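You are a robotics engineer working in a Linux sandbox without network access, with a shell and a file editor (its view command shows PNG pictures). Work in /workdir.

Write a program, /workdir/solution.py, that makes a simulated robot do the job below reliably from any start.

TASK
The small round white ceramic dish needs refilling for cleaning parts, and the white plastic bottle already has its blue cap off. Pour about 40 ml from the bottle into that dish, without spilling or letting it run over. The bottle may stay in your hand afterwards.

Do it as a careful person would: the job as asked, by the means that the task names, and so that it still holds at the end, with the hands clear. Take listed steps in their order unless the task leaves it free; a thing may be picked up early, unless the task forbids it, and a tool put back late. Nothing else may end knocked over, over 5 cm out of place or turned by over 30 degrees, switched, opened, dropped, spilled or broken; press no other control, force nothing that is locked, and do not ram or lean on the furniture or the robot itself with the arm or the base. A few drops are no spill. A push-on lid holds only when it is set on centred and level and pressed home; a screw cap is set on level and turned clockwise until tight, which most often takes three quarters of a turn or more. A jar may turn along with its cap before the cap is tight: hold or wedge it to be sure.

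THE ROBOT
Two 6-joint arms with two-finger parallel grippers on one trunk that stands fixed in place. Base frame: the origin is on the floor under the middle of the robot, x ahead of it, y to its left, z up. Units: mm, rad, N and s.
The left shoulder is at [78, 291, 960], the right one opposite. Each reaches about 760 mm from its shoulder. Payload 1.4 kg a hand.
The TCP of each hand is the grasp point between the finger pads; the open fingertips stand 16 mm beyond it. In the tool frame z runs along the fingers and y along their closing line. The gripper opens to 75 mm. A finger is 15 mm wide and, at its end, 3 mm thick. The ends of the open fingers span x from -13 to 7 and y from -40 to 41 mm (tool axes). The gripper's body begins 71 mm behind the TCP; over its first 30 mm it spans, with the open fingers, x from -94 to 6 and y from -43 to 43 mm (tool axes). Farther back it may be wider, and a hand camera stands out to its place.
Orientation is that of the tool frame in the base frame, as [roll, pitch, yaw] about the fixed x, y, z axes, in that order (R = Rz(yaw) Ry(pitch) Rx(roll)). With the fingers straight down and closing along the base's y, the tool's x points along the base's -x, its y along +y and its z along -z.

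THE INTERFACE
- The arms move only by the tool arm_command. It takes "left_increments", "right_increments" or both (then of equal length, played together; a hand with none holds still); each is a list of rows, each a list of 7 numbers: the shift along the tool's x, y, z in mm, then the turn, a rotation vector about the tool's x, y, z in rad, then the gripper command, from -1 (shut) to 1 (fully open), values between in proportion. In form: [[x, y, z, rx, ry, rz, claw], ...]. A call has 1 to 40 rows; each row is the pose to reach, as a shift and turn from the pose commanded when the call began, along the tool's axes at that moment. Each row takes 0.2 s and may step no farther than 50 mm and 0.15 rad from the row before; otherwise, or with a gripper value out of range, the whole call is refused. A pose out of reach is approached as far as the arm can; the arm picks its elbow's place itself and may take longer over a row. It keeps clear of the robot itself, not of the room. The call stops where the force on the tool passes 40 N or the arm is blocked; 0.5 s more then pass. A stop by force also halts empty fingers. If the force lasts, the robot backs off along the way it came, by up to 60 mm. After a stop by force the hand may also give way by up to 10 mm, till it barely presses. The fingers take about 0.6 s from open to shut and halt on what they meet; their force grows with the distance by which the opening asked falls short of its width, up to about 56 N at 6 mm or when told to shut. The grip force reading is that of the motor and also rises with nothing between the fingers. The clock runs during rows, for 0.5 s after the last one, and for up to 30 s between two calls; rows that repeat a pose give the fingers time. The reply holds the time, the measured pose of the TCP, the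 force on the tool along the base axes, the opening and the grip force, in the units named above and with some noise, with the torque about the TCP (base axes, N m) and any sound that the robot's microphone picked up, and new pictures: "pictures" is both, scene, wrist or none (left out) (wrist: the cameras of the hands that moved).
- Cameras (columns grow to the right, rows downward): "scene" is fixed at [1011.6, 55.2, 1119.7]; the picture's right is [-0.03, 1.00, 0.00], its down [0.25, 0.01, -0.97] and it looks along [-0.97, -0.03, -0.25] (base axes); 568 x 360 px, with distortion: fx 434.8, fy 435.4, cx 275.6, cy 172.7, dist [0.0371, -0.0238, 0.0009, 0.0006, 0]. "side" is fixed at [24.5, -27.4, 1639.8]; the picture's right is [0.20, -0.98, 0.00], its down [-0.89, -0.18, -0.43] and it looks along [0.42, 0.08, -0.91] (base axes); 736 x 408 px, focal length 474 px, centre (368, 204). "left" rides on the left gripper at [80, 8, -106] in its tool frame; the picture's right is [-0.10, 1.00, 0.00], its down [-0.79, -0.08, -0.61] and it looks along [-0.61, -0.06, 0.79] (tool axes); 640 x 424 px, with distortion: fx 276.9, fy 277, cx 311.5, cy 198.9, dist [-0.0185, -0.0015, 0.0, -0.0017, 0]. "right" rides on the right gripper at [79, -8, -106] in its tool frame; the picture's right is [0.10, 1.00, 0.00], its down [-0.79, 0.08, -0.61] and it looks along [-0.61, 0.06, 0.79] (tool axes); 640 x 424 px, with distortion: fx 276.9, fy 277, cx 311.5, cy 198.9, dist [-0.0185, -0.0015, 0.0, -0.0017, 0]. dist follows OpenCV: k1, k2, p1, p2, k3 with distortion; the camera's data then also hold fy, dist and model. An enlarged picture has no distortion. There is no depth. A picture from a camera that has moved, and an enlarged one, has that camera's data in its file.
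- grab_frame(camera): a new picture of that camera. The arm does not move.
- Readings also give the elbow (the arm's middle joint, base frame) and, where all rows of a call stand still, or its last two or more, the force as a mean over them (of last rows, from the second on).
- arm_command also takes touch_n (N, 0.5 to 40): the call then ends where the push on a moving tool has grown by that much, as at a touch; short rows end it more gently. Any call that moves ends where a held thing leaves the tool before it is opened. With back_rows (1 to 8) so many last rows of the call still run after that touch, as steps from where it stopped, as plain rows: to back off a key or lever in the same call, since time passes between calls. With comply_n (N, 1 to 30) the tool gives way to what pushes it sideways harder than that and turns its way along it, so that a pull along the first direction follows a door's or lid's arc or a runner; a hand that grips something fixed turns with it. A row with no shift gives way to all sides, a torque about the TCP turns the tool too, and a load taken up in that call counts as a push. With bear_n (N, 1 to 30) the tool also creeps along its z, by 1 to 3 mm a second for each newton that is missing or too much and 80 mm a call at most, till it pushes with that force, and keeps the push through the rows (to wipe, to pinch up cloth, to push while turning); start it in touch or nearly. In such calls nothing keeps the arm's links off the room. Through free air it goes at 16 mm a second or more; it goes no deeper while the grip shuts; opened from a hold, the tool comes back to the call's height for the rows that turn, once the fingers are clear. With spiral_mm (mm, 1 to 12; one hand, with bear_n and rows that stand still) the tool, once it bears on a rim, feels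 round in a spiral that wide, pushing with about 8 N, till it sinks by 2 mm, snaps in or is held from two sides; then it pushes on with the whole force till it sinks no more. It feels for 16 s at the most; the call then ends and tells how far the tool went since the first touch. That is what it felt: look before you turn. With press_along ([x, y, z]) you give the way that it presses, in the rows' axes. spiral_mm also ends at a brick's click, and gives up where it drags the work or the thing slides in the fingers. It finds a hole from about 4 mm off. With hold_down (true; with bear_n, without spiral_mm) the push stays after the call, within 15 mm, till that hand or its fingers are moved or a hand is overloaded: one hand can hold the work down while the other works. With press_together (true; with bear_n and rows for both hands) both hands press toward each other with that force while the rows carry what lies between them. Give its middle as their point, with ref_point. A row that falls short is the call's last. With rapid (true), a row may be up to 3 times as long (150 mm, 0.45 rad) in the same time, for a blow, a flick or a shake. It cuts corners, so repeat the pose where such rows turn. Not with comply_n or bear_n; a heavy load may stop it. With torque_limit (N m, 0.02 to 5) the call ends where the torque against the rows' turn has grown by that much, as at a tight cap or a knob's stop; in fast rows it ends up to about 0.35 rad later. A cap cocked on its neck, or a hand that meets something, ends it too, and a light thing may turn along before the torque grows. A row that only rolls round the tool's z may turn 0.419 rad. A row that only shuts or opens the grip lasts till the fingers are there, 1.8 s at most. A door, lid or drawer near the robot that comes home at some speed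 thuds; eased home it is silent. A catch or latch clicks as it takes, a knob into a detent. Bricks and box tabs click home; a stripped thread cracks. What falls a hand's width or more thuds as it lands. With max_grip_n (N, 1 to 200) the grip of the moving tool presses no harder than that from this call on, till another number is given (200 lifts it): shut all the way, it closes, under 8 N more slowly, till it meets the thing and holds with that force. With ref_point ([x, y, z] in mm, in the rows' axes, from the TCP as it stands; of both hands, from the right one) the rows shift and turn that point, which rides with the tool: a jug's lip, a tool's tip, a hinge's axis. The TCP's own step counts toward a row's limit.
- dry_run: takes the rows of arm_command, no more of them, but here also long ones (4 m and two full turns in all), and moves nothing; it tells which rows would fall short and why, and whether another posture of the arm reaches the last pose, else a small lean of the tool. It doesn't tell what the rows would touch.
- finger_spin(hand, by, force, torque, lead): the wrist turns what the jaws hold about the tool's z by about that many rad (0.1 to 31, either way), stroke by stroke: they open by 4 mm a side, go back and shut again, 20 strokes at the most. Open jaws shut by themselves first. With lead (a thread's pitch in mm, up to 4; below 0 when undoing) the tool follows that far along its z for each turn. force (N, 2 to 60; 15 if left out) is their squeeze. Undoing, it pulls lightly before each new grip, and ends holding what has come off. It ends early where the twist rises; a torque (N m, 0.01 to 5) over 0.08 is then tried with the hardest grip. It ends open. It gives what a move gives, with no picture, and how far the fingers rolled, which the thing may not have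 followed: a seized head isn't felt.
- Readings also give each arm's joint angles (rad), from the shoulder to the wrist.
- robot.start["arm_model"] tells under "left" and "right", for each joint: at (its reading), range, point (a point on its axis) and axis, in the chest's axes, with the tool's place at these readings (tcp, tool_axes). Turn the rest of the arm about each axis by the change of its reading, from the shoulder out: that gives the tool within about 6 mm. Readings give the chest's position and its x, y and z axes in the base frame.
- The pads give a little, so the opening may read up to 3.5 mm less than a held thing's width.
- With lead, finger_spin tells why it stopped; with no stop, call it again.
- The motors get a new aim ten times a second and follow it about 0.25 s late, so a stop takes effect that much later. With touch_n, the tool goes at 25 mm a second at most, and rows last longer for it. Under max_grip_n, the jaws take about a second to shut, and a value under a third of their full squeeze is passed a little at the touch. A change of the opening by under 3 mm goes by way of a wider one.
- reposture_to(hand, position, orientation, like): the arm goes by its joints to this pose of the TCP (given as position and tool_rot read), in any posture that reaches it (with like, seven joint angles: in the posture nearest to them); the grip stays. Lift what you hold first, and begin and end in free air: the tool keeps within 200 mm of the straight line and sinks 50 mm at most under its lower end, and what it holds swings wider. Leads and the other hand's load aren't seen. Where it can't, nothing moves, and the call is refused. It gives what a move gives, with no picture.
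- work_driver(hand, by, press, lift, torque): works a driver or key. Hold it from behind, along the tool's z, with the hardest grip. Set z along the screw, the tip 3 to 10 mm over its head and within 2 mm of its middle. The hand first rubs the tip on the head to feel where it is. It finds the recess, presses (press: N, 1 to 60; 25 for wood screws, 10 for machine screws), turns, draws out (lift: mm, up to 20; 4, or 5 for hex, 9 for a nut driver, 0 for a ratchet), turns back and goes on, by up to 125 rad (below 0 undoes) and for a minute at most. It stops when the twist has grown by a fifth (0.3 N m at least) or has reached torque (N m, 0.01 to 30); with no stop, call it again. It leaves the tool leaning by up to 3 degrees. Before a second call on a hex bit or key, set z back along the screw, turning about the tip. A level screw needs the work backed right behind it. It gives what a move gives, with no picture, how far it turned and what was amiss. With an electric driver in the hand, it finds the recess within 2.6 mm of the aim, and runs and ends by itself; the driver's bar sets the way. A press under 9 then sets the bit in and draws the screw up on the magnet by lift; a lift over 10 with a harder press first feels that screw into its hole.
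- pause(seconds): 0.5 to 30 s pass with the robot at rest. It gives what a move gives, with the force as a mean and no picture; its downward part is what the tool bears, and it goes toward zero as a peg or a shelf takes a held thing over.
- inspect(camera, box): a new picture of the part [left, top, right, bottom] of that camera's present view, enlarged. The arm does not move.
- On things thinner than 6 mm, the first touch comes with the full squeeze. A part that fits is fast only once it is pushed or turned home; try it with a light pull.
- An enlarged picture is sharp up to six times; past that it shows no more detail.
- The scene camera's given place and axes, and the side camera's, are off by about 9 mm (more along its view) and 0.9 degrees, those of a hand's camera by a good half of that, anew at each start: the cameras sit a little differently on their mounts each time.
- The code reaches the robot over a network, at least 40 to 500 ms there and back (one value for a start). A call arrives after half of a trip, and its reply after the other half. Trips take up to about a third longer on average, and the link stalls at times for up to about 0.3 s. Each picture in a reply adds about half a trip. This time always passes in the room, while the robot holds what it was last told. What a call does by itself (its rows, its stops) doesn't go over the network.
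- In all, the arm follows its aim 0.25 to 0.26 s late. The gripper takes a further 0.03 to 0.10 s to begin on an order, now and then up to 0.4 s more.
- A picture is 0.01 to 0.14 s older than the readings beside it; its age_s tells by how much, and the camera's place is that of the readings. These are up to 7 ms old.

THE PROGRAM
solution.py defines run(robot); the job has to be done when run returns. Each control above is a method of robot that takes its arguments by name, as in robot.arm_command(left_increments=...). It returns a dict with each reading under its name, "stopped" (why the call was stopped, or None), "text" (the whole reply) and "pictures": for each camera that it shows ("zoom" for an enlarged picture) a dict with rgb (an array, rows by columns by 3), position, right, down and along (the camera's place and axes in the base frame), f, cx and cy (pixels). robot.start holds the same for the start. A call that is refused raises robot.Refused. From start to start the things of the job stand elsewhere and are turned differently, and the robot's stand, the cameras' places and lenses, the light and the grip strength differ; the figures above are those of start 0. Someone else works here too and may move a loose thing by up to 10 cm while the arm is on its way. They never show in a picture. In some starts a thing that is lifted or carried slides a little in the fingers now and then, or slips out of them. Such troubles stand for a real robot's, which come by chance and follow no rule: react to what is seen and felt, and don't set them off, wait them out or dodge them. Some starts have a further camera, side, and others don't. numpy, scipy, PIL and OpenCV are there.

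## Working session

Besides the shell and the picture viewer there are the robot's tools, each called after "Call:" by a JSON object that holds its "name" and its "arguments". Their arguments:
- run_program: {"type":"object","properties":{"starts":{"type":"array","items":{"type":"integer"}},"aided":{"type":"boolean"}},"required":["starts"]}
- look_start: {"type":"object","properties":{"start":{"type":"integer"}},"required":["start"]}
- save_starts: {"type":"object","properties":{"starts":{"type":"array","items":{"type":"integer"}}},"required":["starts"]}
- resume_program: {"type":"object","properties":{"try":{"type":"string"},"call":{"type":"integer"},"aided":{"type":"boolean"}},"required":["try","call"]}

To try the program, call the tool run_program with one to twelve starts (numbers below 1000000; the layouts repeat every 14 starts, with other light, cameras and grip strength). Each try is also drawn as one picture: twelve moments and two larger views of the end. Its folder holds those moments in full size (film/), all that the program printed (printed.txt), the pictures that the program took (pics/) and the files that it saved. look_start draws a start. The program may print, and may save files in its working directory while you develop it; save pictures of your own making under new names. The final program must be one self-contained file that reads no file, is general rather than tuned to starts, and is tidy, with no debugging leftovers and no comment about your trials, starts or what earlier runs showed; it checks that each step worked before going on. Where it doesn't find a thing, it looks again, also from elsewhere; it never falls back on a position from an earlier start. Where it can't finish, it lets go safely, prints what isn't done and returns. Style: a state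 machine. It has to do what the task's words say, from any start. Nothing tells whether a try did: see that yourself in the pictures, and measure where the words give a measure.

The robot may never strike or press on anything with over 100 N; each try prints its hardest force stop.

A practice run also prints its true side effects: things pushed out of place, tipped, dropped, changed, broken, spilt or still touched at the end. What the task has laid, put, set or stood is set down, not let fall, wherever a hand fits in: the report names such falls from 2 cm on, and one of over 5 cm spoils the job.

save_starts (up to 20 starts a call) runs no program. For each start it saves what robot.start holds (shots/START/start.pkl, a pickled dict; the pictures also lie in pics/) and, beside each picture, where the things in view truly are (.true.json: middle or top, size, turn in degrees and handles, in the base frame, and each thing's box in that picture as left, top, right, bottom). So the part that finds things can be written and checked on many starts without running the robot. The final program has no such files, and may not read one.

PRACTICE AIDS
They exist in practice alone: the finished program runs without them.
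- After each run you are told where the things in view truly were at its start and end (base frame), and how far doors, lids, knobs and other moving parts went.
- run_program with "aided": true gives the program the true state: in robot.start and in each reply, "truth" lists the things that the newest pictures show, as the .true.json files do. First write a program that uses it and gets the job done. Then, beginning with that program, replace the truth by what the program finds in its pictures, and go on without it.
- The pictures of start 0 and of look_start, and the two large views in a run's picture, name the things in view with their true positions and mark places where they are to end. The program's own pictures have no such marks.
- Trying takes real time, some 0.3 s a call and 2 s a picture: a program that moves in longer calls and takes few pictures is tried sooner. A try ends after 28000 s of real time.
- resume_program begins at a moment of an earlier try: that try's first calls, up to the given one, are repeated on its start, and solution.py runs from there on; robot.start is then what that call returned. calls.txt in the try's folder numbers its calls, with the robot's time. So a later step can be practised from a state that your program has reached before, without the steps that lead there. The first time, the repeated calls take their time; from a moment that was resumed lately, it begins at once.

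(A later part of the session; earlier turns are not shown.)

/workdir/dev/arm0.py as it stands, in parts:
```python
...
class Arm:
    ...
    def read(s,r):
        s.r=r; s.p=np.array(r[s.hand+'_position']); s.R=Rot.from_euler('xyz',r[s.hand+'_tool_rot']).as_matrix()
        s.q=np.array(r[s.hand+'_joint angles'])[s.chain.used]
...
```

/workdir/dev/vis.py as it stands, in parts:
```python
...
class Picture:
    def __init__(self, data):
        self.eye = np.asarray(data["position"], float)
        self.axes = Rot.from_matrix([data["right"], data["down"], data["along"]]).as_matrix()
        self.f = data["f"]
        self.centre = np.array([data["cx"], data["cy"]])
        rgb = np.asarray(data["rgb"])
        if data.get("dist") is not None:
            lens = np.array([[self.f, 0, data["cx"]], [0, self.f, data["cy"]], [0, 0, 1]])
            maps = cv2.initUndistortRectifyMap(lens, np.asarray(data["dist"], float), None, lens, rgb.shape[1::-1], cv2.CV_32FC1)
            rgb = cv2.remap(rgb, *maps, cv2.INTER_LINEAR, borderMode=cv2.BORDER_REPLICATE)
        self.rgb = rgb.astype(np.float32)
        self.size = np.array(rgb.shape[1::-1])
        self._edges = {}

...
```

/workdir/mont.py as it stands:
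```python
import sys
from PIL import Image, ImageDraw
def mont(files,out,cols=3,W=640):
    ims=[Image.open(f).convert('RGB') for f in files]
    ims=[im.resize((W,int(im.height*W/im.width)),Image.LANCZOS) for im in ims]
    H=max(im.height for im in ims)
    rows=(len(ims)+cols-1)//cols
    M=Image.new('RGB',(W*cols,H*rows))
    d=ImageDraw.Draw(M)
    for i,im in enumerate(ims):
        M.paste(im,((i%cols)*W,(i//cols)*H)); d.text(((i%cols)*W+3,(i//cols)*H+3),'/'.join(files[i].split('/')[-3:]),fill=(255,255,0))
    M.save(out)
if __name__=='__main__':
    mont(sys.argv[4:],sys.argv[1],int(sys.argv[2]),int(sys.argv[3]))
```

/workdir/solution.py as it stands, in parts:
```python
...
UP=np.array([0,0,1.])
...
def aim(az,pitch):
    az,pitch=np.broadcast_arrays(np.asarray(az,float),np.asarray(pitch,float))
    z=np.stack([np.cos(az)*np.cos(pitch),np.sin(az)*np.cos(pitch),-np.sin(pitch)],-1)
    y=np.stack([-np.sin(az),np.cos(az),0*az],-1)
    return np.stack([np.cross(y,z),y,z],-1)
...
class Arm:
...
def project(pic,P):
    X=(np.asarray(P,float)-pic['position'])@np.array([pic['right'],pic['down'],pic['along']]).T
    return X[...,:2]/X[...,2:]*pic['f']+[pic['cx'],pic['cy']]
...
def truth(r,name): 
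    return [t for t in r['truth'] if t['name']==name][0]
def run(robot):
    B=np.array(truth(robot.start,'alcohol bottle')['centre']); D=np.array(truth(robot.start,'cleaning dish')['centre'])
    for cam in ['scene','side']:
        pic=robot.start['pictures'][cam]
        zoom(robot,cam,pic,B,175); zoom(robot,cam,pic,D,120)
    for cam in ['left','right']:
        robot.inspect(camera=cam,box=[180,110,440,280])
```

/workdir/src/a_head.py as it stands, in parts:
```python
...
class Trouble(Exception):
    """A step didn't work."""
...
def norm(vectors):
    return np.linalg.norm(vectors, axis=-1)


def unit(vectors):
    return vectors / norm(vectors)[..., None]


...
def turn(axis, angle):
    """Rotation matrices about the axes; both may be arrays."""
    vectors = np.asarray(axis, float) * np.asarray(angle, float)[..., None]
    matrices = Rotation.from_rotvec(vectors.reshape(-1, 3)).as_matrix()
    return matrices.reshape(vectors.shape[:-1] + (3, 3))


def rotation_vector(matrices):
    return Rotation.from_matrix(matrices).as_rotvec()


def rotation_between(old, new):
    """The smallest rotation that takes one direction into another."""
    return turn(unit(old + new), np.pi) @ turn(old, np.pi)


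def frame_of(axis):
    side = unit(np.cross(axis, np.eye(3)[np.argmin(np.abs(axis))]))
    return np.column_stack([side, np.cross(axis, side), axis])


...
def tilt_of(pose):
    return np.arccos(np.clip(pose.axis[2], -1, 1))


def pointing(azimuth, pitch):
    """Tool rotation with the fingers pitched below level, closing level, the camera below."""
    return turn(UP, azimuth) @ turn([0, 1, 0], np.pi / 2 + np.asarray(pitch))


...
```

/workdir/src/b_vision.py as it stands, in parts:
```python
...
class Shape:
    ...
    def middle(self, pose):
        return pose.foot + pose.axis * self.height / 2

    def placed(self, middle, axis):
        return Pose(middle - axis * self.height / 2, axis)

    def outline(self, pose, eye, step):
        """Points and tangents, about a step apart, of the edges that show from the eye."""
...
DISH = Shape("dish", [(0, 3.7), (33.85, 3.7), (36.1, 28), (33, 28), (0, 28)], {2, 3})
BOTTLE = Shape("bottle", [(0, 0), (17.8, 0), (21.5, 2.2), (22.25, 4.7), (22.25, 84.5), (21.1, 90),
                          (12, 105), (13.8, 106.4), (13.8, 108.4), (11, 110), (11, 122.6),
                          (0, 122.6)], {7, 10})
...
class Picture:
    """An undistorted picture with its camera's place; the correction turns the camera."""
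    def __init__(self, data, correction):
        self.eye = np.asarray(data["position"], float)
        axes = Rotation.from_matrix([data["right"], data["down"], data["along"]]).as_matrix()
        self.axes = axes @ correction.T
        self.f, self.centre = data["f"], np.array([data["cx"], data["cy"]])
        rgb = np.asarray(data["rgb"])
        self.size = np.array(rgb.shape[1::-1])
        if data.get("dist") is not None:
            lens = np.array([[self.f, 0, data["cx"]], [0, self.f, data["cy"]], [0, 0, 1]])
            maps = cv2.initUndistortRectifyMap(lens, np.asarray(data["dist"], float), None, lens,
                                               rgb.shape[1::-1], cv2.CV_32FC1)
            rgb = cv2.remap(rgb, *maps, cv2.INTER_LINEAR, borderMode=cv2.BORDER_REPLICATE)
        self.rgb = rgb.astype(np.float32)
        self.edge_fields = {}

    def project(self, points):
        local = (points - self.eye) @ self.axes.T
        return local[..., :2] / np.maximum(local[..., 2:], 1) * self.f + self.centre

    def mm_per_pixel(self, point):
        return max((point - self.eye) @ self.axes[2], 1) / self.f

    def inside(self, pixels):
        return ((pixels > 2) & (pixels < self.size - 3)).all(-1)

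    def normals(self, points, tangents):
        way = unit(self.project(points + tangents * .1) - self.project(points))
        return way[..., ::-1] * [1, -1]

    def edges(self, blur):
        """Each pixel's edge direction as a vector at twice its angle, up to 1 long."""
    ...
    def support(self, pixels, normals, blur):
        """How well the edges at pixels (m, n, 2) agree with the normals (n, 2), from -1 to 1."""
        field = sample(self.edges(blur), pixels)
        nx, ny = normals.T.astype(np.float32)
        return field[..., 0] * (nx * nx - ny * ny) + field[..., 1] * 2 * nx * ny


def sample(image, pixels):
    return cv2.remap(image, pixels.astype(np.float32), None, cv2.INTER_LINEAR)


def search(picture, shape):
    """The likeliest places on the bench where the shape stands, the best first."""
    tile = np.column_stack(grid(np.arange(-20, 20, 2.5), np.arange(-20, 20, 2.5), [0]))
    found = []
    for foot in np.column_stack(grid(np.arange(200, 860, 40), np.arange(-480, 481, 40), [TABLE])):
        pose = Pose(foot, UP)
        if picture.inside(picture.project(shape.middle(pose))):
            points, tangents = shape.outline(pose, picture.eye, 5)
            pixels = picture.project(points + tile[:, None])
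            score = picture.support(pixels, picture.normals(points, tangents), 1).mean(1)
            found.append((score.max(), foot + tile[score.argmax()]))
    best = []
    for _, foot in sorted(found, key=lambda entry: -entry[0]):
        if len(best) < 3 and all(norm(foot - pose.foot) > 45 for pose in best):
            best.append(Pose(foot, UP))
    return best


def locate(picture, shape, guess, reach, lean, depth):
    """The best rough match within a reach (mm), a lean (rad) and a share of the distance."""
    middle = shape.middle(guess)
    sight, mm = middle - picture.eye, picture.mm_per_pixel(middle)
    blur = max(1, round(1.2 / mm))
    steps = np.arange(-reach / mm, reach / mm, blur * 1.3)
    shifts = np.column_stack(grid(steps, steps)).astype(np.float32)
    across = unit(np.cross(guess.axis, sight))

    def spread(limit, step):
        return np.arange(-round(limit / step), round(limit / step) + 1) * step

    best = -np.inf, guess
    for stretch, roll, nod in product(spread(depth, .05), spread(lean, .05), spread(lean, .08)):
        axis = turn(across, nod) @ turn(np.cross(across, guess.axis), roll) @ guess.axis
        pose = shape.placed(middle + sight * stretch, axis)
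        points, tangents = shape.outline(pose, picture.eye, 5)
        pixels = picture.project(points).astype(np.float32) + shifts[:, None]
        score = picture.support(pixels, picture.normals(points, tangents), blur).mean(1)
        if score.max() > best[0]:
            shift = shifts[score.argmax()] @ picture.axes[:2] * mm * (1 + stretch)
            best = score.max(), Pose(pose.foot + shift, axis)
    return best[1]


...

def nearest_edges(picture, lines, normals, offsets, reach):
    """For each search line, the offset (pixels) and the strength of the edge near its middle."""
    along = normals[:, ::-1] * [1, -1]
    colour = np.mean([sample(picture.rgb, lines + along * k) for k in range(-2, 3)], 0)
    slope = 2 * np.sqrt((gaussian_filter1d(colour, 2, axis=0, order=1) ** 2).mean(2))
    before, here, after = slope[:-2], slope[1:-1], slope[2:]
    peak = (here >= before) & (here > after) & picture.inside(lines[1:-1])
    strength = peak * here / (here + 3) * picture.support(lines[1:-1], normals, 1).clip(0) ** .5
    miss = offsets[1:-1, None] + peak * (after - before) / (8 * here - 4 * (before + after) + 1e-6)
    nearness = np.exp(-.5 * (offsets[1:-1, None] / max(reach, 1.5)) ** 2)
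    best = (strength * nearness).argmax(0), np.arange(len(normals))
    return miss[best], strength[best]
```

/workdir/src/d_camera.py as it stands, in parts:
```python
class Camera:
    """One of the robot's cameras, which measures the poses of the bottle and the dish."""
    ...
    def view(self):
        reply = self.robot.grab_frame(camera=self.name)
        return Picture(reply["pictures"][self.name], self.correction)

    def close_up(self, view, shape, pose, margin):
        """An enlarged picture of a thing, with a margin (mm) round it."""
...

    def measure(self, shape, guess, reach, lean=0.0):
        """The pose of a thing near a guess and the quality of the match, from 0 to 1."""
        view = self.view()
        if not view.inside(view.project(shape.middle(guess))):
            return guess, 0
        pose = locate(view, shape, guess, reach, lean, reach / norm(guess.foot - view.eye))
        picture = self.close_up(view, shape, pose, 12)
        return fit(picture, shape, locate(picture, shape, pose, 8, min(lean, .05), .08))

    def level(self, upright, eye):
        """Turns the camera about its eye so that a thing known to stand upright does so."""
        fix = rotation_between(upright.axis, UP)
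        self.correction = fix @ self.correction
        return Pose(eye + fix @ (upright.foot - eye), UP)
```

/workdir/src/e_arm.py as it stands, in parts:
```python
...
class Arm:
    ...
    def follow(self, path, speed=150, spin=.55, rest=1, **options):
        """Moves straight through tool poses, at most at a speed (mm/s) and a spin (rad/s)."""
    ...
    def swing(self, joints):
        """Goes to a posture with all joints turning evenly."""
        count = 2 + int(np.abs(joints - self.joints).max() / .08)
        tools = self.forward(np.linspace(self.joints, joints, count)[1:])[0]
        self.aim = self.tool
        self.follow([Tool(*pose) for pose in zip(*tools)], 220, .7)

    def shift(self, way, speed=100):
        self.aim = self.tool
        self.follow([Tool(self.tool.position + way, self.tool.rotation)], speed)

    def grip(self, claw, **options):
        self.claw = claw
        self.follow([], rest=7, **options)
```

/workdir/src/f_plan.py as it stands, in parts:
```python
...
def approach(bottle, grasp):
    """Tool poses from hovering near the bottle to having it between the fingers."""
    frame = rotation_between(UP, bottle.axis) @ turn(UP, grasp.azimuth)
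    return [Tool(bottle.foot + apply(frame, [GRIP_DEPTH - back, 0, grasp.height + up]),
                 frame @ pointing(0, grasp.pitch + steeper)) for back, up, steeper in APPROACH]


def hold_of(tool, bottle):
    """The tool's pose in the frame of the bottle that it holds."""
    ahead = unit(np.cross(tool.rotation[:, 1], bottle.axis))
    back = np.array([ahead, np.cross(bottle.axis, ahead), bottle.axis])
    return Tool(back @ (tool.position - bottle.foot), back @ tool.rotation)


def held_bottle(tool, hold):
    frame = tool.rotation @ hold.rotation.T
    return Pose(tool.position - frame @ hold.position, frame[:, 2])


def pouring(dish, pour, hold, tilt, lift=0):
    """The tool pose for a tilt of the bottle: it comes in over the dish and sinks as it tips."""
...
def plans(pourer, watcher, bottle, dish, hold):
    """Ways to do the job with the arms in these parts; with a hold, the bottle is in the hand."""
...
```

```bash
cd /workdir/src && cat > c_level.py <<'E'
def liquid_level(picture, dish):
    return None


E
cat > g_job.py <<'E'
# ---------------------------------------------------------------- the job

SURE = .6                   # share of a free outline that has to match
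SURE_IN_HAND = .35          # the same with fingers in front of it
SAFE_HEIGHT = TABLE + 200   # of the TCP, over everything on the bench
REST_TILT = 72 * DEGREE     # nothing runs out yet


class Job:
    """The state machine: each state does a step, checks it and returns the next state."""

    def __init__(self, robot):
        self.robot = robot
        self.arms = [Arm(robot, "left"), Arm(robot, "right")]
        self.fixed = [Camera(robot, name) for name in ("scene", "side") if name in robot.start["pictures"]]
        self.bottle = self.dish = self.plan = self.hold = None
        self.tilt = 0

    def run(self):
        state = self.look
        while state:
            state = state()

    def find(self, shape):
        for camera in self.fixed:
            for guess in search(camera.view(), shape):
                pose, quality = camera.measure(shape, guess, 10)
                if quality > SURE and abs(pose.foot[2] - TABLE) < 35:
                    return Pose(np.append(pose.foot[:2], TABLE), UP)
        raise Trouble(f"the {shape.name} is not to be seen")

    def look(self):
        for arm in self.arms:
            if arm.tool.position[2] < SAFE_HEIGHT:
                arm.shift(UP * (SAFE_HEIGHT + 20 - arm.tool.position[2]))
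        self.dish = self.find(DISH)
        self.bottle = self.find(BOTTLE)
        return self.choose

    def choose(self):
        options = [plan for arms in (self.arms, self.arms[::-1])
                   for plan in plans(*arms, self.bottle, self.dish, self.hold)]
        self.plan = max(options, key=lambda plan: plan.score)
        return self.watch

    def watch(self):
        watcher = self.plan.watcher
        watcher.claw = SHUT
        watcher.swing(self.plan.lookout)
        watcher.camera.correction = np.eye(3)
        pose, quality = watcher.camera.measure(DISH, self.dish, 70, .1)
        if quality < SURE:
            raise Trouble("the dish is not where it was")
        self.dish = watcher.camera.level(pose, watcher.tool.position + watcher.tool.rotation @ EYE)
        return self.reach

    def reach(self):
        arm = self.plan.pourer
        arm.claw = OPEN
        arm.swing(self.plan.hover)
        for step, reach in ((1, 60), (2, 25), (3, 12)):
            self.bottle, quality = arm.camera.measure(BOTTLE, self.bottle, reach, .1 if step == 1 else .05)
            if quality < SURE_IN_HAND:
                raise Trouble("the bottle is not where it was")
            arm.reach(approach(self.bottle, self.plan.grasp)[step], 80)
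        return self.grasp

    def grasp(self):
        arm = self.plan.pourer
        self.bottle, quality = arm.camera.measure(BOTTLE, self.bottle, 12)
        arm.grip(SHUT, max_grip_n=30)
        self.hold = hold_of(arm.tool, self.bottle)
        self.check_hold()
        arm.shift(UP * 55)
        self.check_hold()
        return self.carry

    def check_hold(self):
        arm = self.plan.pourer
        pose, quality = arm.camera.measure(BOTTLE, held_bottle(arm.tool, self.hold), 12, .05)
        if quality > SURE_IN_HAND:
            self.hold = hold_of(arm.tool, pose)

    def pose_at(self, tilt, lift=0):
        return pouring(self.dish, self.plan.pour, self.hold, tilt, lift)

    def tip(self, tilt, lift=0, spin=.4, rest=1):
        count = 1 + int(abs(tilt - self.tilt) / .05)
        path = [self.pose_at(*step) for step in np.linspace((self.tilt, self.lift), (tilt, lift), count + 1)[1:]]
        self.tilt, self.lift = tilt, lift
        self.plan.pourer.follow(path, 120, spin, rest)

    def carry(self):
        arm, camera = self.plan.pourer, self.plan.watcher.camera
        self.tilt, self.lift = 0, CARRY_LIFT
        arm.reach(self.pose_at(0, CARRY_LIFT), 120, 6)
        self.tip(58 * DEGREE, CARRY_LIFT)
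        self.dish, quality = camera.measure(DISH, self.dish, 30)
        return self.align

    def observe(self, reach, lean):
        arm, camera = self.plan.pourer, self.plan.watcher.camera
        expected = held_bottle(arm.aim, self.hold)
        seen, quality = camera.measure(BOTTLE, expected, reach, lean)
        if quality < SURE_IN_HAND:
            raise Trouble("the bottle is not to be seen in the hand")
        fix = rotation_between(expected.axis, seen.axis)
        arm.aim = Tool(seen.foot + fix @ (arm.aim.position - expected.foot), fix @ arm.aim.rotation)
        return seen

    def align(self):
        self.observe(60, .1)
        self.tip(65 * DEGREE, 14)
        self.observe(15, .05)
        self.tip(REST_TILT, 5)
        self.observe(10, 0)
        return self.pour

    def pour(self):
        return None


def run(robot):
    Job(robot).run()
E
cat > /workdir/dev/log.py <<'E'


# ======== DEV ========
import time,json,pickle
np.set_printoptions(suppress=True,precision=1,linewidth=220)
class Spy:
    def __init__(s,robot): s.r=robot; s.start=robot.start; s.truth={}; s.n=0; s.time=0; s.eat(robot.start)
    def eat(s,r):
        for t in r.get('truth') or []: s.truth[t['name']]=t
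        s.time=r.get('time',s.time); s.last=r
    def __getattr__(s,k):
        def call(**kw):
            r=getattr(s.r,k)(**kw); s.n+=1; s.eat(r); return r
        return call
def tr(name):
    t=SPY.truth.get(name)
    return '' if not t else ' '.join(f'{k}={v}' for k,v in t.items() if k not in('name','box','size','handles'))
def overlay(pic,shape,pose,name):
    im=pic.rgb.astype(np.uint8)[...,::-1].copy()
    for u in pic.project(shape.outline(pose,pic.eye,3)[0]): cv2.circle(im,tuple(int(x) for x in np.round(u*16)),16,(0,0,255),-1,cv2.LINE_AA,4)
    cv2.imwrite(name,im)
_fit=fit
def fit(pic,shape,pose):
    fit.pic=pic; return _fit(pic,shape,pose)
_measure=Camera.measure
def measure(s,shape,guess,*a,**k):
    t=time.process_time(); fit.pic=None
    pose,q=_measure(s,shape,guess,*a,**k)
    print(f'[{SPY.n} {SPY.time:.0f}s] {s.name} {shape.name} q={q:.2f} mid',shape.middle(pose),'d',shape.middle(pose)-shape.middle(guess),'tilt %.1f dax %.1f'%(tilt_of(pose)/DEGREE,np.arccos(min(1,pose.axis@guess.axis))/DEGREE),'|',tr({'dish':'cleaning dish','bottle':'alcohol bottle'}[shape.name]),'%.1fs'%(time.process_time()-t))
    if fit.pic is not None: overlay(fit.pic,shape,pose,f'o{SPY.n:03d}.jpg')
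    return pose,q
Camera.measure=measure
def logged(name):
    f=getattr(Job,name)
    def g(s,*a,**k):
        print(f'== {name} [{SPY.n} {SPY.time:.0f}s]'); r=f(s,*a,**k)
        if name=='choose':
            p=s.plan; print('   plan',p.pourer.name,'%.2f'%p.score,'grasp',p.grasp and np.degrees(p.grasp[:2]),'pour',np.degrees(p.pour[:2]),round(p.pour.lift,1),p.lookout)
        if name=='check_hold': print('   hold',s.hold.position,np.degrees(rotation_vector(s.hold.rotation@pointing(0,0).T)),s.plan.pourer.opening)
        return r
    g.__name__=name; setattr(Job,name,g)
for n in ['look','choose','watch','reach','grasp','check_hold','carry','align','pour','gauge','finish','recover','set_down','survey']:
    if hasattr(Job,n): logged(n)
def run(robot):
    global SPY
    SPY=Spy(robot); job=Job(SPY); job.run()
    if 'after' in globals(): after(job)
E
cat > /workdir/build.sh <<'E'
#!/bin/bash
cd /workdir; cat src/[a-g]_*.py "$@" > solution.py; python3 -m py_compile solution.py; wc -l solution.py
E
chmod +x /workdir/build.sh; cd /workdir; ./build.sh dev/log.py
```

```text
789 solution.py
```

Call:
{"name": "run_program", "arguments": {"starts": [4], "aided": true}}

```text
start 4: the program crashed; ended at 43 s after 20 calls; force stops 0; side effects: none; picture: runs/011_start4/film.png
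truly, at the start (base frame, mm): alcohol bottle middle [475.0, 56.0, 841.0], turned 21.0 degrees; cleaning dish middle [461.0, -67.0, 794.0], turned 8.0 degrees; alcohol bottle cap middle [400.0, 120.0, 787.0], turned 90.0 degrees; orange right-turning propeller middle [611.0, -142.0, 783.0], turned -134.0 degrees
truly, at the end (base frame, mm): alcohol bottle middle [475.0, 56.0, 841.0], turned 21.0 degrees; cleaning dish middle [461.0, -67.0, 794.0], turned 8.0 degrees; alcohol bottle cap middle [400.0, 120.0, 787.0], turned 90.0 degrees; orange left-turning propeller middle [626.0, 0.0, 783.0], turned -171.0 degrees; orange right-turning propeller middle [611.0, -142.0, 783.0], turned -134.0 degrees; capacitor middle [621.0, -251.0, 790.0], turned -170.0 degrees; spare battery connector middle [663.0, -253.0, 784.0], turned 131.0 degrees; purple battery plug middle [689.0, -251.0, 784.0], turned 96.0 degrees; battery lead middle [676.0, -311.0, 790.0]; purple standoff middle [705.0, -254.0, 783.0], turned 90.0 degrees; battery lead middle [683.0, -311.0, 790.0]; purple flight battery middle [670.0, -395.0, 795.0], turned -92.0 degrees; white parts tray middle [776.0, 124.0, 797.0], turned 92.0 degrees; red screwdriver middle [751.0, 213.0, 792.0], turned 175.0 degrees; beeper switch middle [818.0, 36.0, 854.0], turned to -16.0 degrees (shut -16.0, open 16.0); battery checker middle [795.0, -318.0, 793.0], turned 90.0 degrees
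truly, parts that move: transmitter model wheel turns from 0 (shut) to 360 (open) degrees: -0 at the start, -0 to -0 on the way, -0 at the end; arm switch turns from -16 (shut) to 16 (open) degrees: -16 at the start, -16 to -16 on the way, -16 at the end; beeper switch turns from -16 (shut) to 16 (open) degrees: -16 at the start, -16 to -16 on the way, -16 at the end
== look [0 0s]
[3 0s] scene dish q=0.92 mid [440.5 -49.7 808.2] d [13.  15.3 14.2] tilt 1.7 dax 1.7 | centre=[461.0, -67.0, 794.0] yaw=8.0 tilt=0 foot_top_z=[780.0, 808.0] 0.8s
[6 0s] scene bottle q=0.93 mid [456.9  72.9 856.2] d [16.9 12.9 14.9] tilt 1.3 dax 1.3 | centre=[475.0, 56.0, 841.0] yaw=21.0 tilt=0 foot_top_z=[780.0, 903.0] 0.3s
== choose [6 0s]
   plan left -0.82 grasp [-29.8  30. ] pour [ 17.4 -30. ] 5.3 [ 0.1  0.2  1.8  0.6  0.8 -1.7]
== watch [6 0s]
[9 25s] right dish q=0.90 mid [450.9 -60.8 797.4] d [ 10.8 -11.1   3.4] tilt 3.5 dax 3.5 | centre=[461.0, -67.0, 794.0] yaw=8.0 tilt=0 foot_top_z=[780.0, 808.0] 4.3s
== reach [9 25s]
[12 33s] left bottle q=0.82 mid [469.9  53.7 853.1] d [ 14.1 -20.   11.8] tilt 2.0 dax 2.0 | centre=[475.0, 56.0, 841.0] yaw=21.0 tilt=0 foot_top_z=[780.0, 903.0] 3.3s
[16 39s] left bottle q=0.73 mid [466.8  53.9 849.3] d [-3.1  0.2 -3.8] tilt 2.5 dax 0.9 | centre=[475.0, 56.0, 841.0] yaw=21.0 tilt=0 foot_top_z=[780.0, 903.0] 0.4s
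[20 42s] left bottle q=0.33 mid [478.   46.4 838.6] d [ 11.2  -7.5 -10.7] tilt 12.3 dax 10.3 | centre=[475.0, 56.0, 841.0] yaw=21.0 tilt=0 foot_top_z=[780.0, 903.0] 0.4s
Traceback (most recent call last):
  File "solution.py", line 788, in run
    SPY=Spy(robot); job=Job(SPY); job.run()
                                  ~~~~~~~^^
  File "solution.py", line 640, in run
    state = state()
  File "solution.py", line 778, in g
    print(f'== {name} [{SPY.n} {SPY.time:.0f}s]'); r=f(s,*a,**k)
                                                     ~^^^^^^^^^^
  File "solution.py", line 682, in reach
    raise Trouble("the bottle is not where it was")
<run_path>.Trouble: the bottle is not where it was
```

```bash
cd /workdir; ls runs/011_start4 runs/011_start4/pics; python3 mont.py /tmp/m.png 3 600 runs/011_start4/o0{09,12,16,20}.jpg runs/011_start4/pics/019*.png runs/011_start4/pics/008*.png
```

```text
runs/011_start4:
calls.txt
film
film.png
o003.jpg
o006.jpg
o009.jpg
o012.jpg
o016.jpg
o020.jpg
pics
printed.txt
solution.py

runs/011_start4/pics:
000_left.json
000_left.png
000_right.json
000_right.png
000_scene.json
000_scene.png
000_side.json
000_side.png
001_scene.json
001_scene.png
002_scene.json
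002_scene.png
003_zoom.json
003_zoom.png
004_scene.json
004_scene.png
005_scene.json
005_scene.png
006_zoom.json
006_zoom.png
009_right.json
009_right.png
010_zoom.json
010_zoom.png
013_left.json
013_left.png
014_zoom.json
014_zoom.png
018_left.json
018_left.png
019_zoom.json
019_zoom.png
022_left.json
022_left.png
023_zoom.json
023_zoom.pngTraceback (most recent call last):
  File "/workdir/mont.py", line 14, in <module>
    mont(sys.argv[4:],sys.argv[1],int(sys.argv[2]),int(sys.argv[3]))
    ~~~~^^^^^^^^^^^^^^^^^^^^^^^^^^^^^^^^^^^^^^^^^^^^^^^^^^^^^^^^^^^^
  File "/workdir/mont.py", line 4, in mont
    ims=[Image.open(f).convert('RGB') for f in files]
         ~~~~~~~~~~^^^
    fp = builtins.open(filename, "rb")
FileNotFoundError: [Errno 2] No such file or directory: 'runs/011_start4/pics/008*.png'
```

View /tmp/m.png

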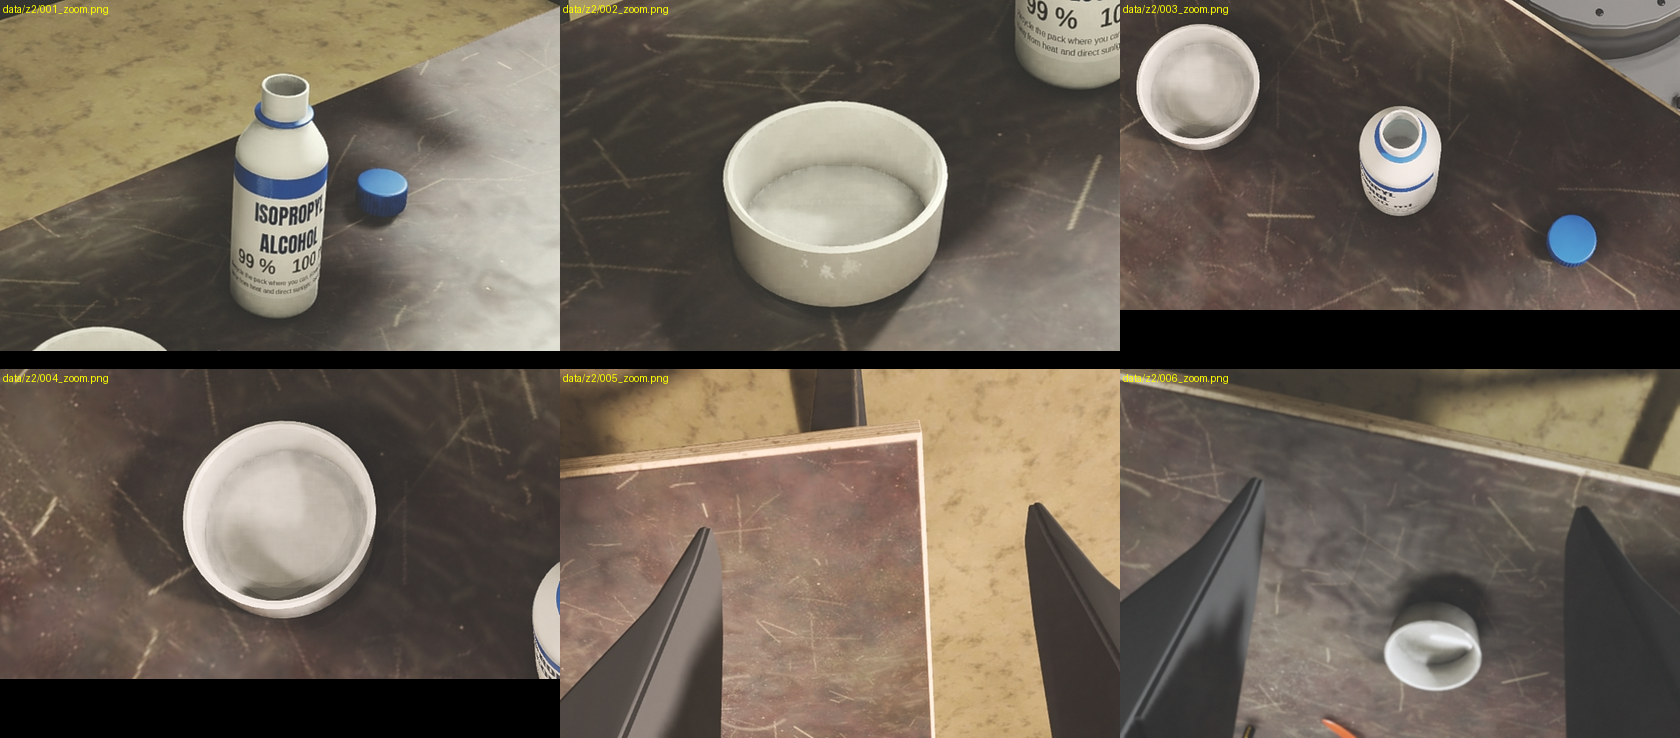

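```bash
cd /workdir; python3 mont.py /tmp/m.png 3 560 runs/011_start4/o0{09,12,16,20}.jpg runs/011_start4/pics/022*.png runs/011_start4/pics/009*.png
```

```text
(no output)
```

View /tmp/m.png

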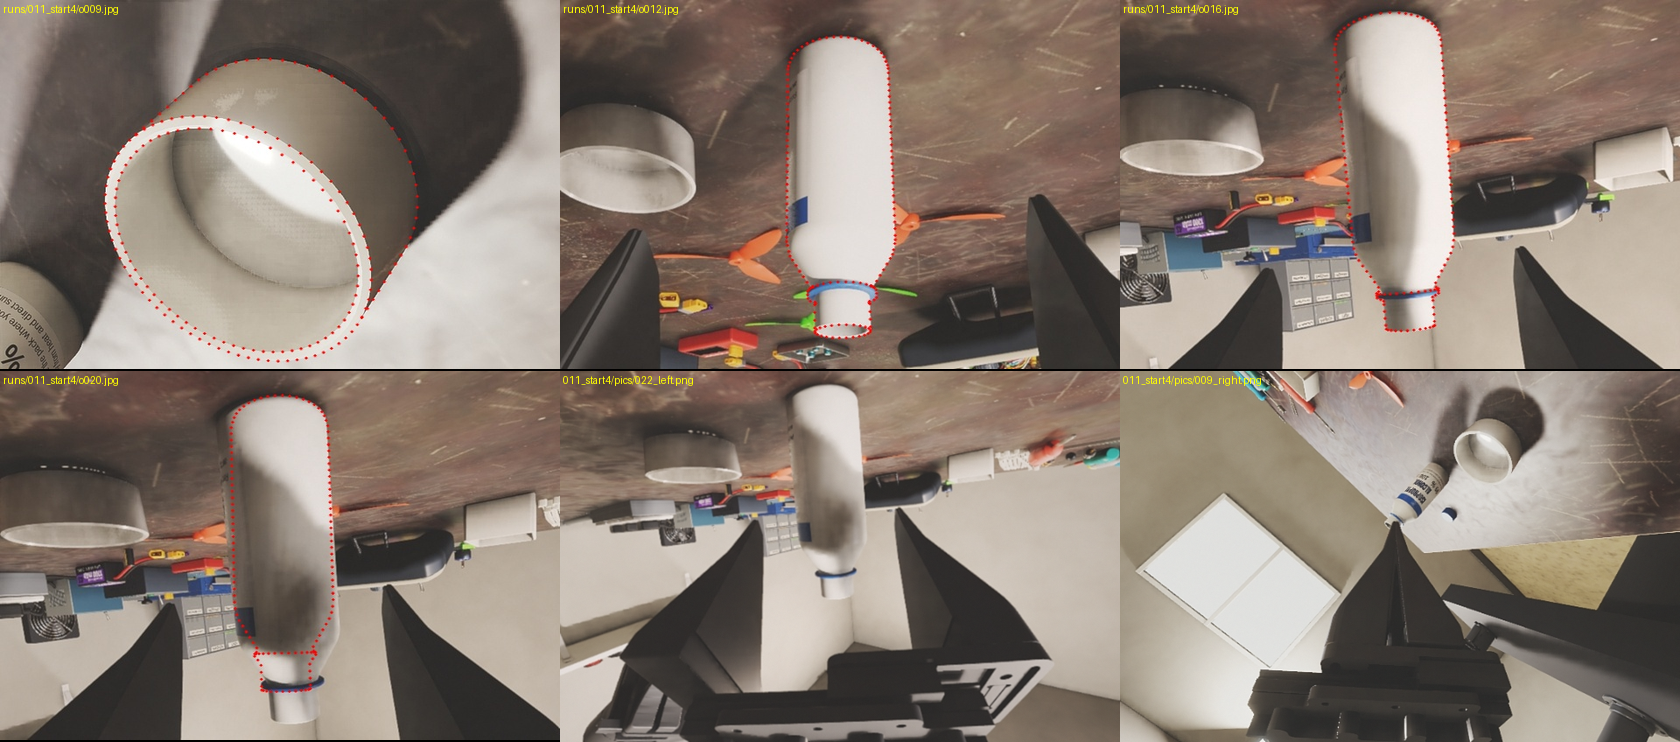

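```bash
cd /workdir/src && python3 - <<'E'
s=open('b_vision.py').read()
a=s.index('def locate'); b=s.index('def nearest_edges')
s=s[:a]+'''class Sketch:
    """A shape's outline in a picture, and how it moves with five small changes of the pose:
    two shifts across the line of sight, one along it, and two leans. All five are scaled so
    that a change of 1 moves the outline by about 1 mm."""

    def __init__(self, picture, shape, pose, step):
        self.shape, self.pose, self.middle = shape, pose, shape.middle(pose)
        self.mm = picture.mm_per_pixel(self.middle)
        self.points, tangents = shape.outline(pose, picture.eye, step)
        self.normals = picture.normals(self.points, tangents)
        self.size = max(shape.radius, shape.height / 2)
        sight = self.middle - picture.eye
        self.slides = np.vstack([frame_of(unit(sight)).T[:2], sight / self.size])
        self.hinges = frame_of(pose.axis).T[:2] / self.size
        self.moves = np.concatenate([np.repeat(self.slides[:, None], len(self.points), 1),
                                     np.cross(self.hinges[:, None], self.points - self.middle)])

    def moved(self, changes):
        return self.points.astype(np.float32) + np.tensordot(
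            changes.astype(np.float32), self.moves.astype(np.float32), 1)

    def changed(self, change):
        return self.shape.placed(self.middle + change[:3] @ self.slides,
                                 turn(change[3:] @ self.hinges, 1) @ self.pose.axis)


def locate(picture, shape, guess, reach, lean):
    """The best match within a reach (mm) and a lean (rad) of a guess, by annealing."""
    rng = np.random.default_rng(0)
    sketch = Sketch(picture, shape, guess, 4)
    depth = .04 + reach / norm(sketch.middle - picture.eye) / 2
    spread = np.array([reach, reach, *sketch.size * np.array([depth, lean, lean])])
    trials = rng.uniform(-spread, spread, (int(min(30000, 3000 + 10 * reach ** 2)), 5))
    for jitter, keep in ((1.8, 400), (1.3, 200), (.9, 100), (.6, 40), (.4, 20), (.25, 10)):
        blur = max(1, round(jitter / sketch.mm))
        score = picture.support(picture.project(sketch.moved(trials)), sketch.normals, blur).mean(1)
        score -= .015 * ((trials / (spread + 1)) ** 2).sum(1)
        best = trials[np.argsort(-score)[:keep]]
        trials = np.vstack([best, rng.normal(best[np.arange(3000) % keep], jitter * .7)])
    return sketch.changed(best[0])


def fit(picture, shape, pose):
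    """Refines a pose on the edges. Returns it with the share of the outline that matches."""
    for reach in (1.5, 1, .8, .8):
        sketch = Sketch(picture, shape, pose, 1.5)
        pixels = picture.project(sketch.points)
        nudged = picture.project(sketch.points + sketch.moves / 100)
        jacobian = ((nudged - pixels) * sketch.normals).sum(2).T * 100
        miss, strength = nearest_edges(picture, pixels, sketch.normals, max(1.5, reach / sketch.mm))
        change = np.zeros(5)
        for _ in range(8):
            weight = strength / (1 + ((miss - jacobian @ change) / max(.6, .2 / sketch.mm)) ** 2)
            normal = jacobian.T @ (jacobian * weight[:, None]) + np.eye(5) / 2
            change = np.linalg.solve(normal, jacobian.T @ (weight * miss))
        pose = sketch.changed(change)
    matched = (strength > .3) & (np.abs(miss - jacobian @ change) < max(1, .4 / sketch.mm))
    return pose, matched.mean()


def nearest_edges(picture, pixels, normals, reach):
    """For each pixel, how far along its normal the nearest edge lies, and that edge's strength."""
    offsets = np.arange(-np.ceil(2 * reach) - 3, np.ceil(2 * reach) + 3.1, .5)
    lines = pixels + offsets[:, None, None] * normals
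    along = normals[:, ::-1] * [1, -1]
    colour = np.mean([sample(picture.rgb, lines + along * k) for k in range(-2, 3)], 0)
    slope = 2 * np.sqrt((gaussian_filter1d(colour, 2, axis=0, order=1) ** 2).mean(2))
    before, here, after = slope[:-2], slope[1:-1], slope[2:]
    peak = (here >= before) & (here > after) & picture.inside(lines[1:-1])
    strength = peak * here / (here + 3) * picture.support(lines[1:-1], normals, 1).clip(0) ** .5
    miss = offsets[1:-1, None] + peak * (after - before) / (8 * here - 4 * (before + after) + 1e-6)
    nearness = np.exp(-.5 * (offsets[1:-1, None] / reach) ** 2)
    best = (strength * nearness).argmax(0), np.arange(len(normals))
    return miss[best], strength[best]


'''
s=s.replace('''        local = (points - self.eye) @ self.axes.T
        return local[..., :2] / np.maximum(local[..., 2:], 1) * self.f + self.centre
''','''        local = cv2.transform(np.reshape(points, (-1, 1, 3)), self.matrix).reshape(np.shape(points))
        return local[..., :2] / np.maximum(local[..., 2:], 1)
''')
s=s.replace('''        self.f, self.centre = data["f"], np.array([data["cx"], data["cy"]])
''','''        self.f = data["f"]
        lens = np.array([[self.f, 0, data["cx"]], [0, self.f, data["cy"]], [0, 0, 1]])
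        self.matrix = lens @ np.column_stack([self.axes, -self.axes @ self.eye])
''')
s=s.replace('''            lens = np.array([[self.f, 0, data["cx"]], [0, self.f, data["cy"]], [0, 0, 1]])
            maps''','''            maps''')
s=s.replace("pose = Pose(foot, UP)\n        if picture.inside","pose = Pose(foot * 1.0, UP)\n        if picture.inside")
open('b_vision.py','w').write(s)
s=open('d_camera.py').read()
s=s.replace('''        pose = locate(view, shape, guess, reach, lean, reach / norm(guess.foot - view.eye))
        picture = self.close_up(view, shape, pose, 12)
        return fit(picture, shape, locate(picture, shape, pose, 8, min(lean, .05), .08))
''','''        pose = locate(view, shape, guess, reach, lean)
        picture = self.close_up(view, shape, pose, 12)
        return fit(picture, shape, locate(picture, shape, pose, 5, .06))
''').replace("reach, lean=0.0","reach, lean=.04")
open('d_camera.py','w').write(s)
E
cat > /workdir/dev/lib.py <<'E'
import pickle,json,time,sys,glob
exec(''.join(open(f).read() for f in sorted(glob.glob('/workdir/src/[a-f]_*.py'))))
np.set_printoptions(suppress=True,precision=2,linewidth=220)
def load(path):
    d=json.load(open(path[:-4]+'.json')); d['rgb']=cv2.imread(path)[...,::-1].copy(); return Picture(d,np.eye(3))
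E
cat > /workdir/dev/v1.py <<'E'
exec(open('/workdir/dev/lib.py').read())
d='runs/011_start4/pics/'
rng=np.random.default_rng(1)
for v,z,sh,mid in [('009_right','010',DISH,[450.9,-60.8,797.4]),('013_left','014',BOTTLE,[469.9,53.7,853.1]),('018_left','019',BOTTLE,[466.8,53.9,849.3]),('022_left','023',BOTTLE,[466.8,53.9,849.3]),('002_scene','003',DISH,[440.5,-49.7,808.2]),('005_scene','006',BOTTLE,[456.9,72.9,856.2])]:
    V,Z=load(d+v+'.png'),load(d+z+'_zoom.png')
    for reach in (12,60):
      for k in range(4):
        g=sh.placed(mid+rng.normal(0,reach/2.5,3),unit(UP+rng.normal(0,.03,3))); t=time.time()
        p=locate(V,sh,g,reach,.1); t1=time.time()-t; p2=locate(Z,sh,p,5,.06); p3,q=fit(Z,sh,p2)
        print(v,reach,sh.middle(g)-mid,sh.middle(p)-mid,sh.middle(p2)-mid,sh.middle(p3)-mid,np.degrees(p3.axis[:2]),'%.2f %.2f %.2f'%(q,t1,time.time()-t))
E
cd /workdir; OMP_NUM_THREADS=1 python3 dev/v1.py
```

```text
009_right 12 [1.66 3.94 1.59] [-0.93  8.23 -7.71] [ 0.02 -0.04 -0.06] [ 0.03  0.02 -0.03] [ 2.83 -2.03] 0.90 2.88 4.59
009_right 12 [-2.58  2.79  1.75] [-0.94  7.75 -7.15] [-0.21  0.44 -0.41] [ 0.03  0.02 -0.03] [ 2.83 -2.03] 0.90 0.23 0.49
009_right 12 [-3.53 -0.78 -2.31] [-1.05  8.15 -7.4 ] [-0.14  0.68 -0.63] [ 0.03  0.02 -0.03] [ 2.83 -2.03] 0.90 0.31 0.58
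009_right 12 [-3.75 -1.23  0.04] [-1.21  8.86 -8.14] [-0.21  0.35 -0.33] [ 0.03  0.02 -0.03] [ 2.83 -2.03] 0.90 0.20 0.43
009_right 60 [-65.07 -45.34  -4.19] [  4.63 -21.17  14.65] [-0.19  0.48 -0.48] [ 0.03  0.02 -0.03] [ 2.83 -2.03] 0.90 4.86 5.06
009_right 60 [ 50.83 -26.69  -9.06] [-0.51  6.48 -6.06] [ 0.01 -0.1   0.04] [ 0.03  0.02 -0.03] [ 2.83 -2.03] 0.90 0.89 1.00
009_right 60 [-12.34 -39.55   4.02] [-0.62  6.01 -5.64] [-0.02  0.1  -0.14] [ 0.03  0.02 -0.03] [ 2.83 -2.03] 0.90 0.27 0.40
009_right 60 [ -1.73 -22.67  -2.36] [-1.22  8.7  -7.68] [-0.36  1.15 -0.98] [ 0.03  0.02 -0.03] [ 2.83 -2.03] 0.90 0.31 0.46
013_left 12 [2.85 4.28 1.54] [-1.95  0.66  0.86] [ 2.   -1.14 -0.71] [-0.01 -0.02  0.04] [-1.45 -1.39] 0.82 0.14 0.36
013_left 12 [ 4.22 -5.14  4.39] [-3.26  1.91  1.03] [ 1.77 -1.07 -0.63] [-0.01 -0.02  0.04] [-1.45 -1.39] 0.82 0.07 0.18
013_left 12 [ 0.26  1.31 -4.71] [-1.96  0.74  0.93] [ 1.84 -1.12 -0.68] [-0.01 -0.02  0.04] [-1.45 -1.39] 0.82 0.07 0.17
013_left 12 [ 1.13  3.65 -7.91] [-0.55 -0.29 -0.01] [ 2.09 -1.31 -0.84] [-0.01 -0.02  0.04] [-1.45 -1.39] 0.82 0.14 0.23
013_left 60 [-19.46  18.05   6.08] [-1.27  0.21  0.07] [ 2.11 -1.26 -0.75] [-0.01 -0.02  0.04] [-1.45 -1.39] 0.82 4.56 4.67
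013_left 60 [ -2.64 -10.7   18.61] [-3.86  2.32  1.46] [ 2.29 -1.34 -0.86] [-0.01 -0.02  0.04] [-1.45 -1.39] 0.82 0.24 0.35
013_left 60 [ 21.21  16.31 -15.37] [-2.14  0.64  0.58] [ 2.01 -1.21 -0.72] [-0.01 -0.02  0.04] [-1.45 -1.39] 0.82 0.25 0.40
013_left 60 [21.03  6.16 -2.28] [-2.02  0.54  0.65] [ 1.83 -1.05 -0.66] [-0.01 -0.02  0.04] [-1.45 -1.39] 0.82 5.00 5.09
018_left 12 [-0.67  0.16 -6.84] [-0.55  0.28  0.13] [0.06 0.27 0.34] [-0.03  0.03 -0.  ] [-2.23 -1.04] 0.73 0.17 0.38
018_left 12 [-0.6   3.21  5.85] [-0.62  0.37  0.14] [0.18 0.22 0.24] [-0.03  0.03 -0.  ] [-2.23 -1.04] 0.73 0.08 0.16
018_left 12 [ 8.42 -0.53 -3.31] [-0.93  0.49  0.31] [-0.13  0.43  0.34] [-0.03  0.03 -0.  ] [-2.23 -1.04] 0.73 0.06 0.14
018_left 12 [ 0.16  0.07 -3.43] [-0.62  0.37  0.12] [-0.17  0.51  0.27] [-0.03  0.03 -0.  ] [-2.23 -1.04] 0.73 0.06 0.14
018_left 60 [ 36.57 -36.59 -59.19] [ 23.92 -11.1  -11.58] [ 27.59 -13.49 -14.56] [ 25.92 -12.28 -13.61] [ 0.9  -2.46] 0.35 5.09 5.19
018_left 60 [-30.02  14.14 -20.18] [-0.35  0.08  0.36] [-0.02  0.38  0.33] [-0.03  0.03 -0.  ] [-2.23 -1.04] 0.73 0.22 0.30
018_left 60 [-9.73  6.67 -4.24] [-0.69  0.5   0.17] [0.09 0.26 0.37] [-0.03  0.03 -0.  ] [-2.23 -1.04] 0.73 0.23 0.30
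018_left 60 [  0.16 -26.97 -26.23] [-0.37 -0.01  0.12] [-0.02  0.37  0.32] [-0.03  0.03 -0.  ] [-2.23 -1.04] 0.73 0.18 0.25
022_left 12 [ 2.46 -2.02 -1.1 ] [-0.91 -0.51  0.02] [-1.25 -0.2  -1.  ] [-0.91 -0.48 -1.33] [-3.26 -0.45] 0.60 0.14 0.34
022_left 12 [ 4.   -2.83 -5.07] [-1.87 -0.06 -1.33] [-1.59  0.06 -1.07] [-0.92 -0.48 -1.34] [-3.25 -0.46] 0.60 0.07 0.19
022_left 12 [ -5.64   0.77 -10.26] [-2.16  0.19 -1.26] [-1.43 -0.02 -0.98] [-0.94 -0.47 -1.33] [-3.18 -0.5 ] 0.60 0.08 0.19
022_left 12 [-3.02  1.11  3.36] [-0.36 -0.91  0.08] [-1.3  -0.16 -1.02] [-0.91 -0.48 -1.34] [-3.25 -0.46] 0.60 0.08 0.21
022_left 60 [-14.22  -3.02  -1.74] [-1.63 -0.05 -0.96] [-1.61  0.01 -1.01] [-0.94 -0.47 -1.33] [-3.19 -0.49] 0.60 4.72 4.80
022_left 60 [-40.1   19.91 -13.79] [-1.8  -0.05 -1.12] [-1.63  0.14 -1.08] [-0.94 -0.47 -1.33] [-3.2  -0.48] 0.60 1.33 1.42
022_left 60 [ 11.83   3.87 -22.37] [-0.76 -0.62  0.23] [-1.52 -0.02 -0.9 ] [-0.94 -0.47 -1.33] [-3.2  -0.49] 0.60 1.14 1.24
022_left 60 [-18.71   2.09 -37.31] [ 13.62  -8.47 -10.2 ] [ 12.18  -8.53 -10.31] [13.09 -8.66 -9.92] [-7.53 -1.  ] 0.35 0.24 0.33
002_scene 12 [  4.62 -13.01   0.2 ] [-0.11 -2.2  -0.15] [-1.67 -1.7  -1.66] [0.04 0.01 0.03] [ 1.71 -0.29] 0.92 0.12 0.38
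002_scene 12 [ 2.63 -5.11  8.78] [3.43 2.35 4.19] [-1.72 -1.72 -1.69] [0.04 0.01 0.03] [ 1.71 -0.29] 0.92 0.10 0.21
002_scene 12 [-3.23 -0.11 -6.08] [4.59 3.73 5.36] [-0.92 -1.04 -0.95] [0.04 0.01 0.03] [ 1.71 -0.29] 0.92 0.08 0.19
002_scene 12 [ 2.41 -3.11 -1.15] [8.54 7.78 9.23] [-0.95 -1.03 -1.02] [0.04 0.01 0.03] [ 1.71 -0.29] 0.92 0.08 0.21
002_scene 60 [-10.51  -4.97  -8.01] [8.89 8.4  9.72] [-0.73 -0.61 -0.67] [0.04 0.01 0.03] [ 1.71 -0.29] 0.92 3.19 3.32
002_scene 60 [ -7.76  -3.28 -15.95] [8.67 8.2  9.21] [-0.47 -0.55 -0.5 ] [0.04 0.01 0.03] [ 1.71 -0.29] 0.92 0.28 0.40
002_scene 60 [-27.42 -17.9    8.62] [5.69 5.45 6.53] [-0.46 -0.59 -0.53] [0.04 0.01 0.03] [ 1.71 -0.29] 0.92 0.42 0.53
002_scene 60 [ 10.09   6.23 -33.9 ] [9.22 8.42 9.76] [-1.15 -1.2  -1.14] [0.04 0.01 0.03] [ 1.71 -0.29] 0.92 0.40 0.51
005_scene 12 [ 0.46 -0.86  0.97] [4.35 2.48 3.72] [1.47 0.96 1.29] [ 0.03 -0.03 -0.02] [ 1.07 -0.76] 0.93 0.09 0.30
005_scene 12 [-7.39  2.97 -1.7 ] [3.2  1.92 2.98] [1.8  1.25 1.71] [ 0.03 -0.03 -0.02] [ 1.07 -0.76] 0.93 0.08 0.17
005_scene 12 [ 1.18 -3.58  3.26] [4.14 2.54 3.52] [-0.89 -0.86 -1.06] [ 0.04 -0.03 -0.02] [ 1.07 -0.76] 0.93 0.07 0.17
005_scene 12 [ 2.14 -1.1  -4.14] [1.56 0.77 0.73] [0.48 0.27 0.35] [ 0.04 -0.03 -0.02] [ 1.07 -0.76] 0.93 0.07 0.16
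005_scene 60 [  0.95 -32.67   0.67] [1.26 0.22 0.73] [-1.25 -1.08 -1.32] [ 0.04 -0.03 -0.02] [ 1.07 -0.76] 0.93 5.72 5.82
005_scene 60 [-15.02   8.   -58.98] [2.   1.48 2.1 ] [0.96 0.52 0.82] [ 0.04 -0.03 -0.02] [ 1.07 -0.76] 0.93 0.35 0.44
005_scene 60 [ 20.67  -0.96 -42.71] [5.38 3.3  4.65] [ 0.06 -0.12  0.05] [ 0.04 -0.03 -0.02] [ 1.07 -0.76] 0.93 0.22 0.32
005_scene 60 [ -6.76  11.66 -21.81] [5.45 3.73 5.34] [0.69 0.43 0.64] [ 0.04 -0.03 -0.02] [ 1.07 -0.76] 0.93 0.24 0.35
```

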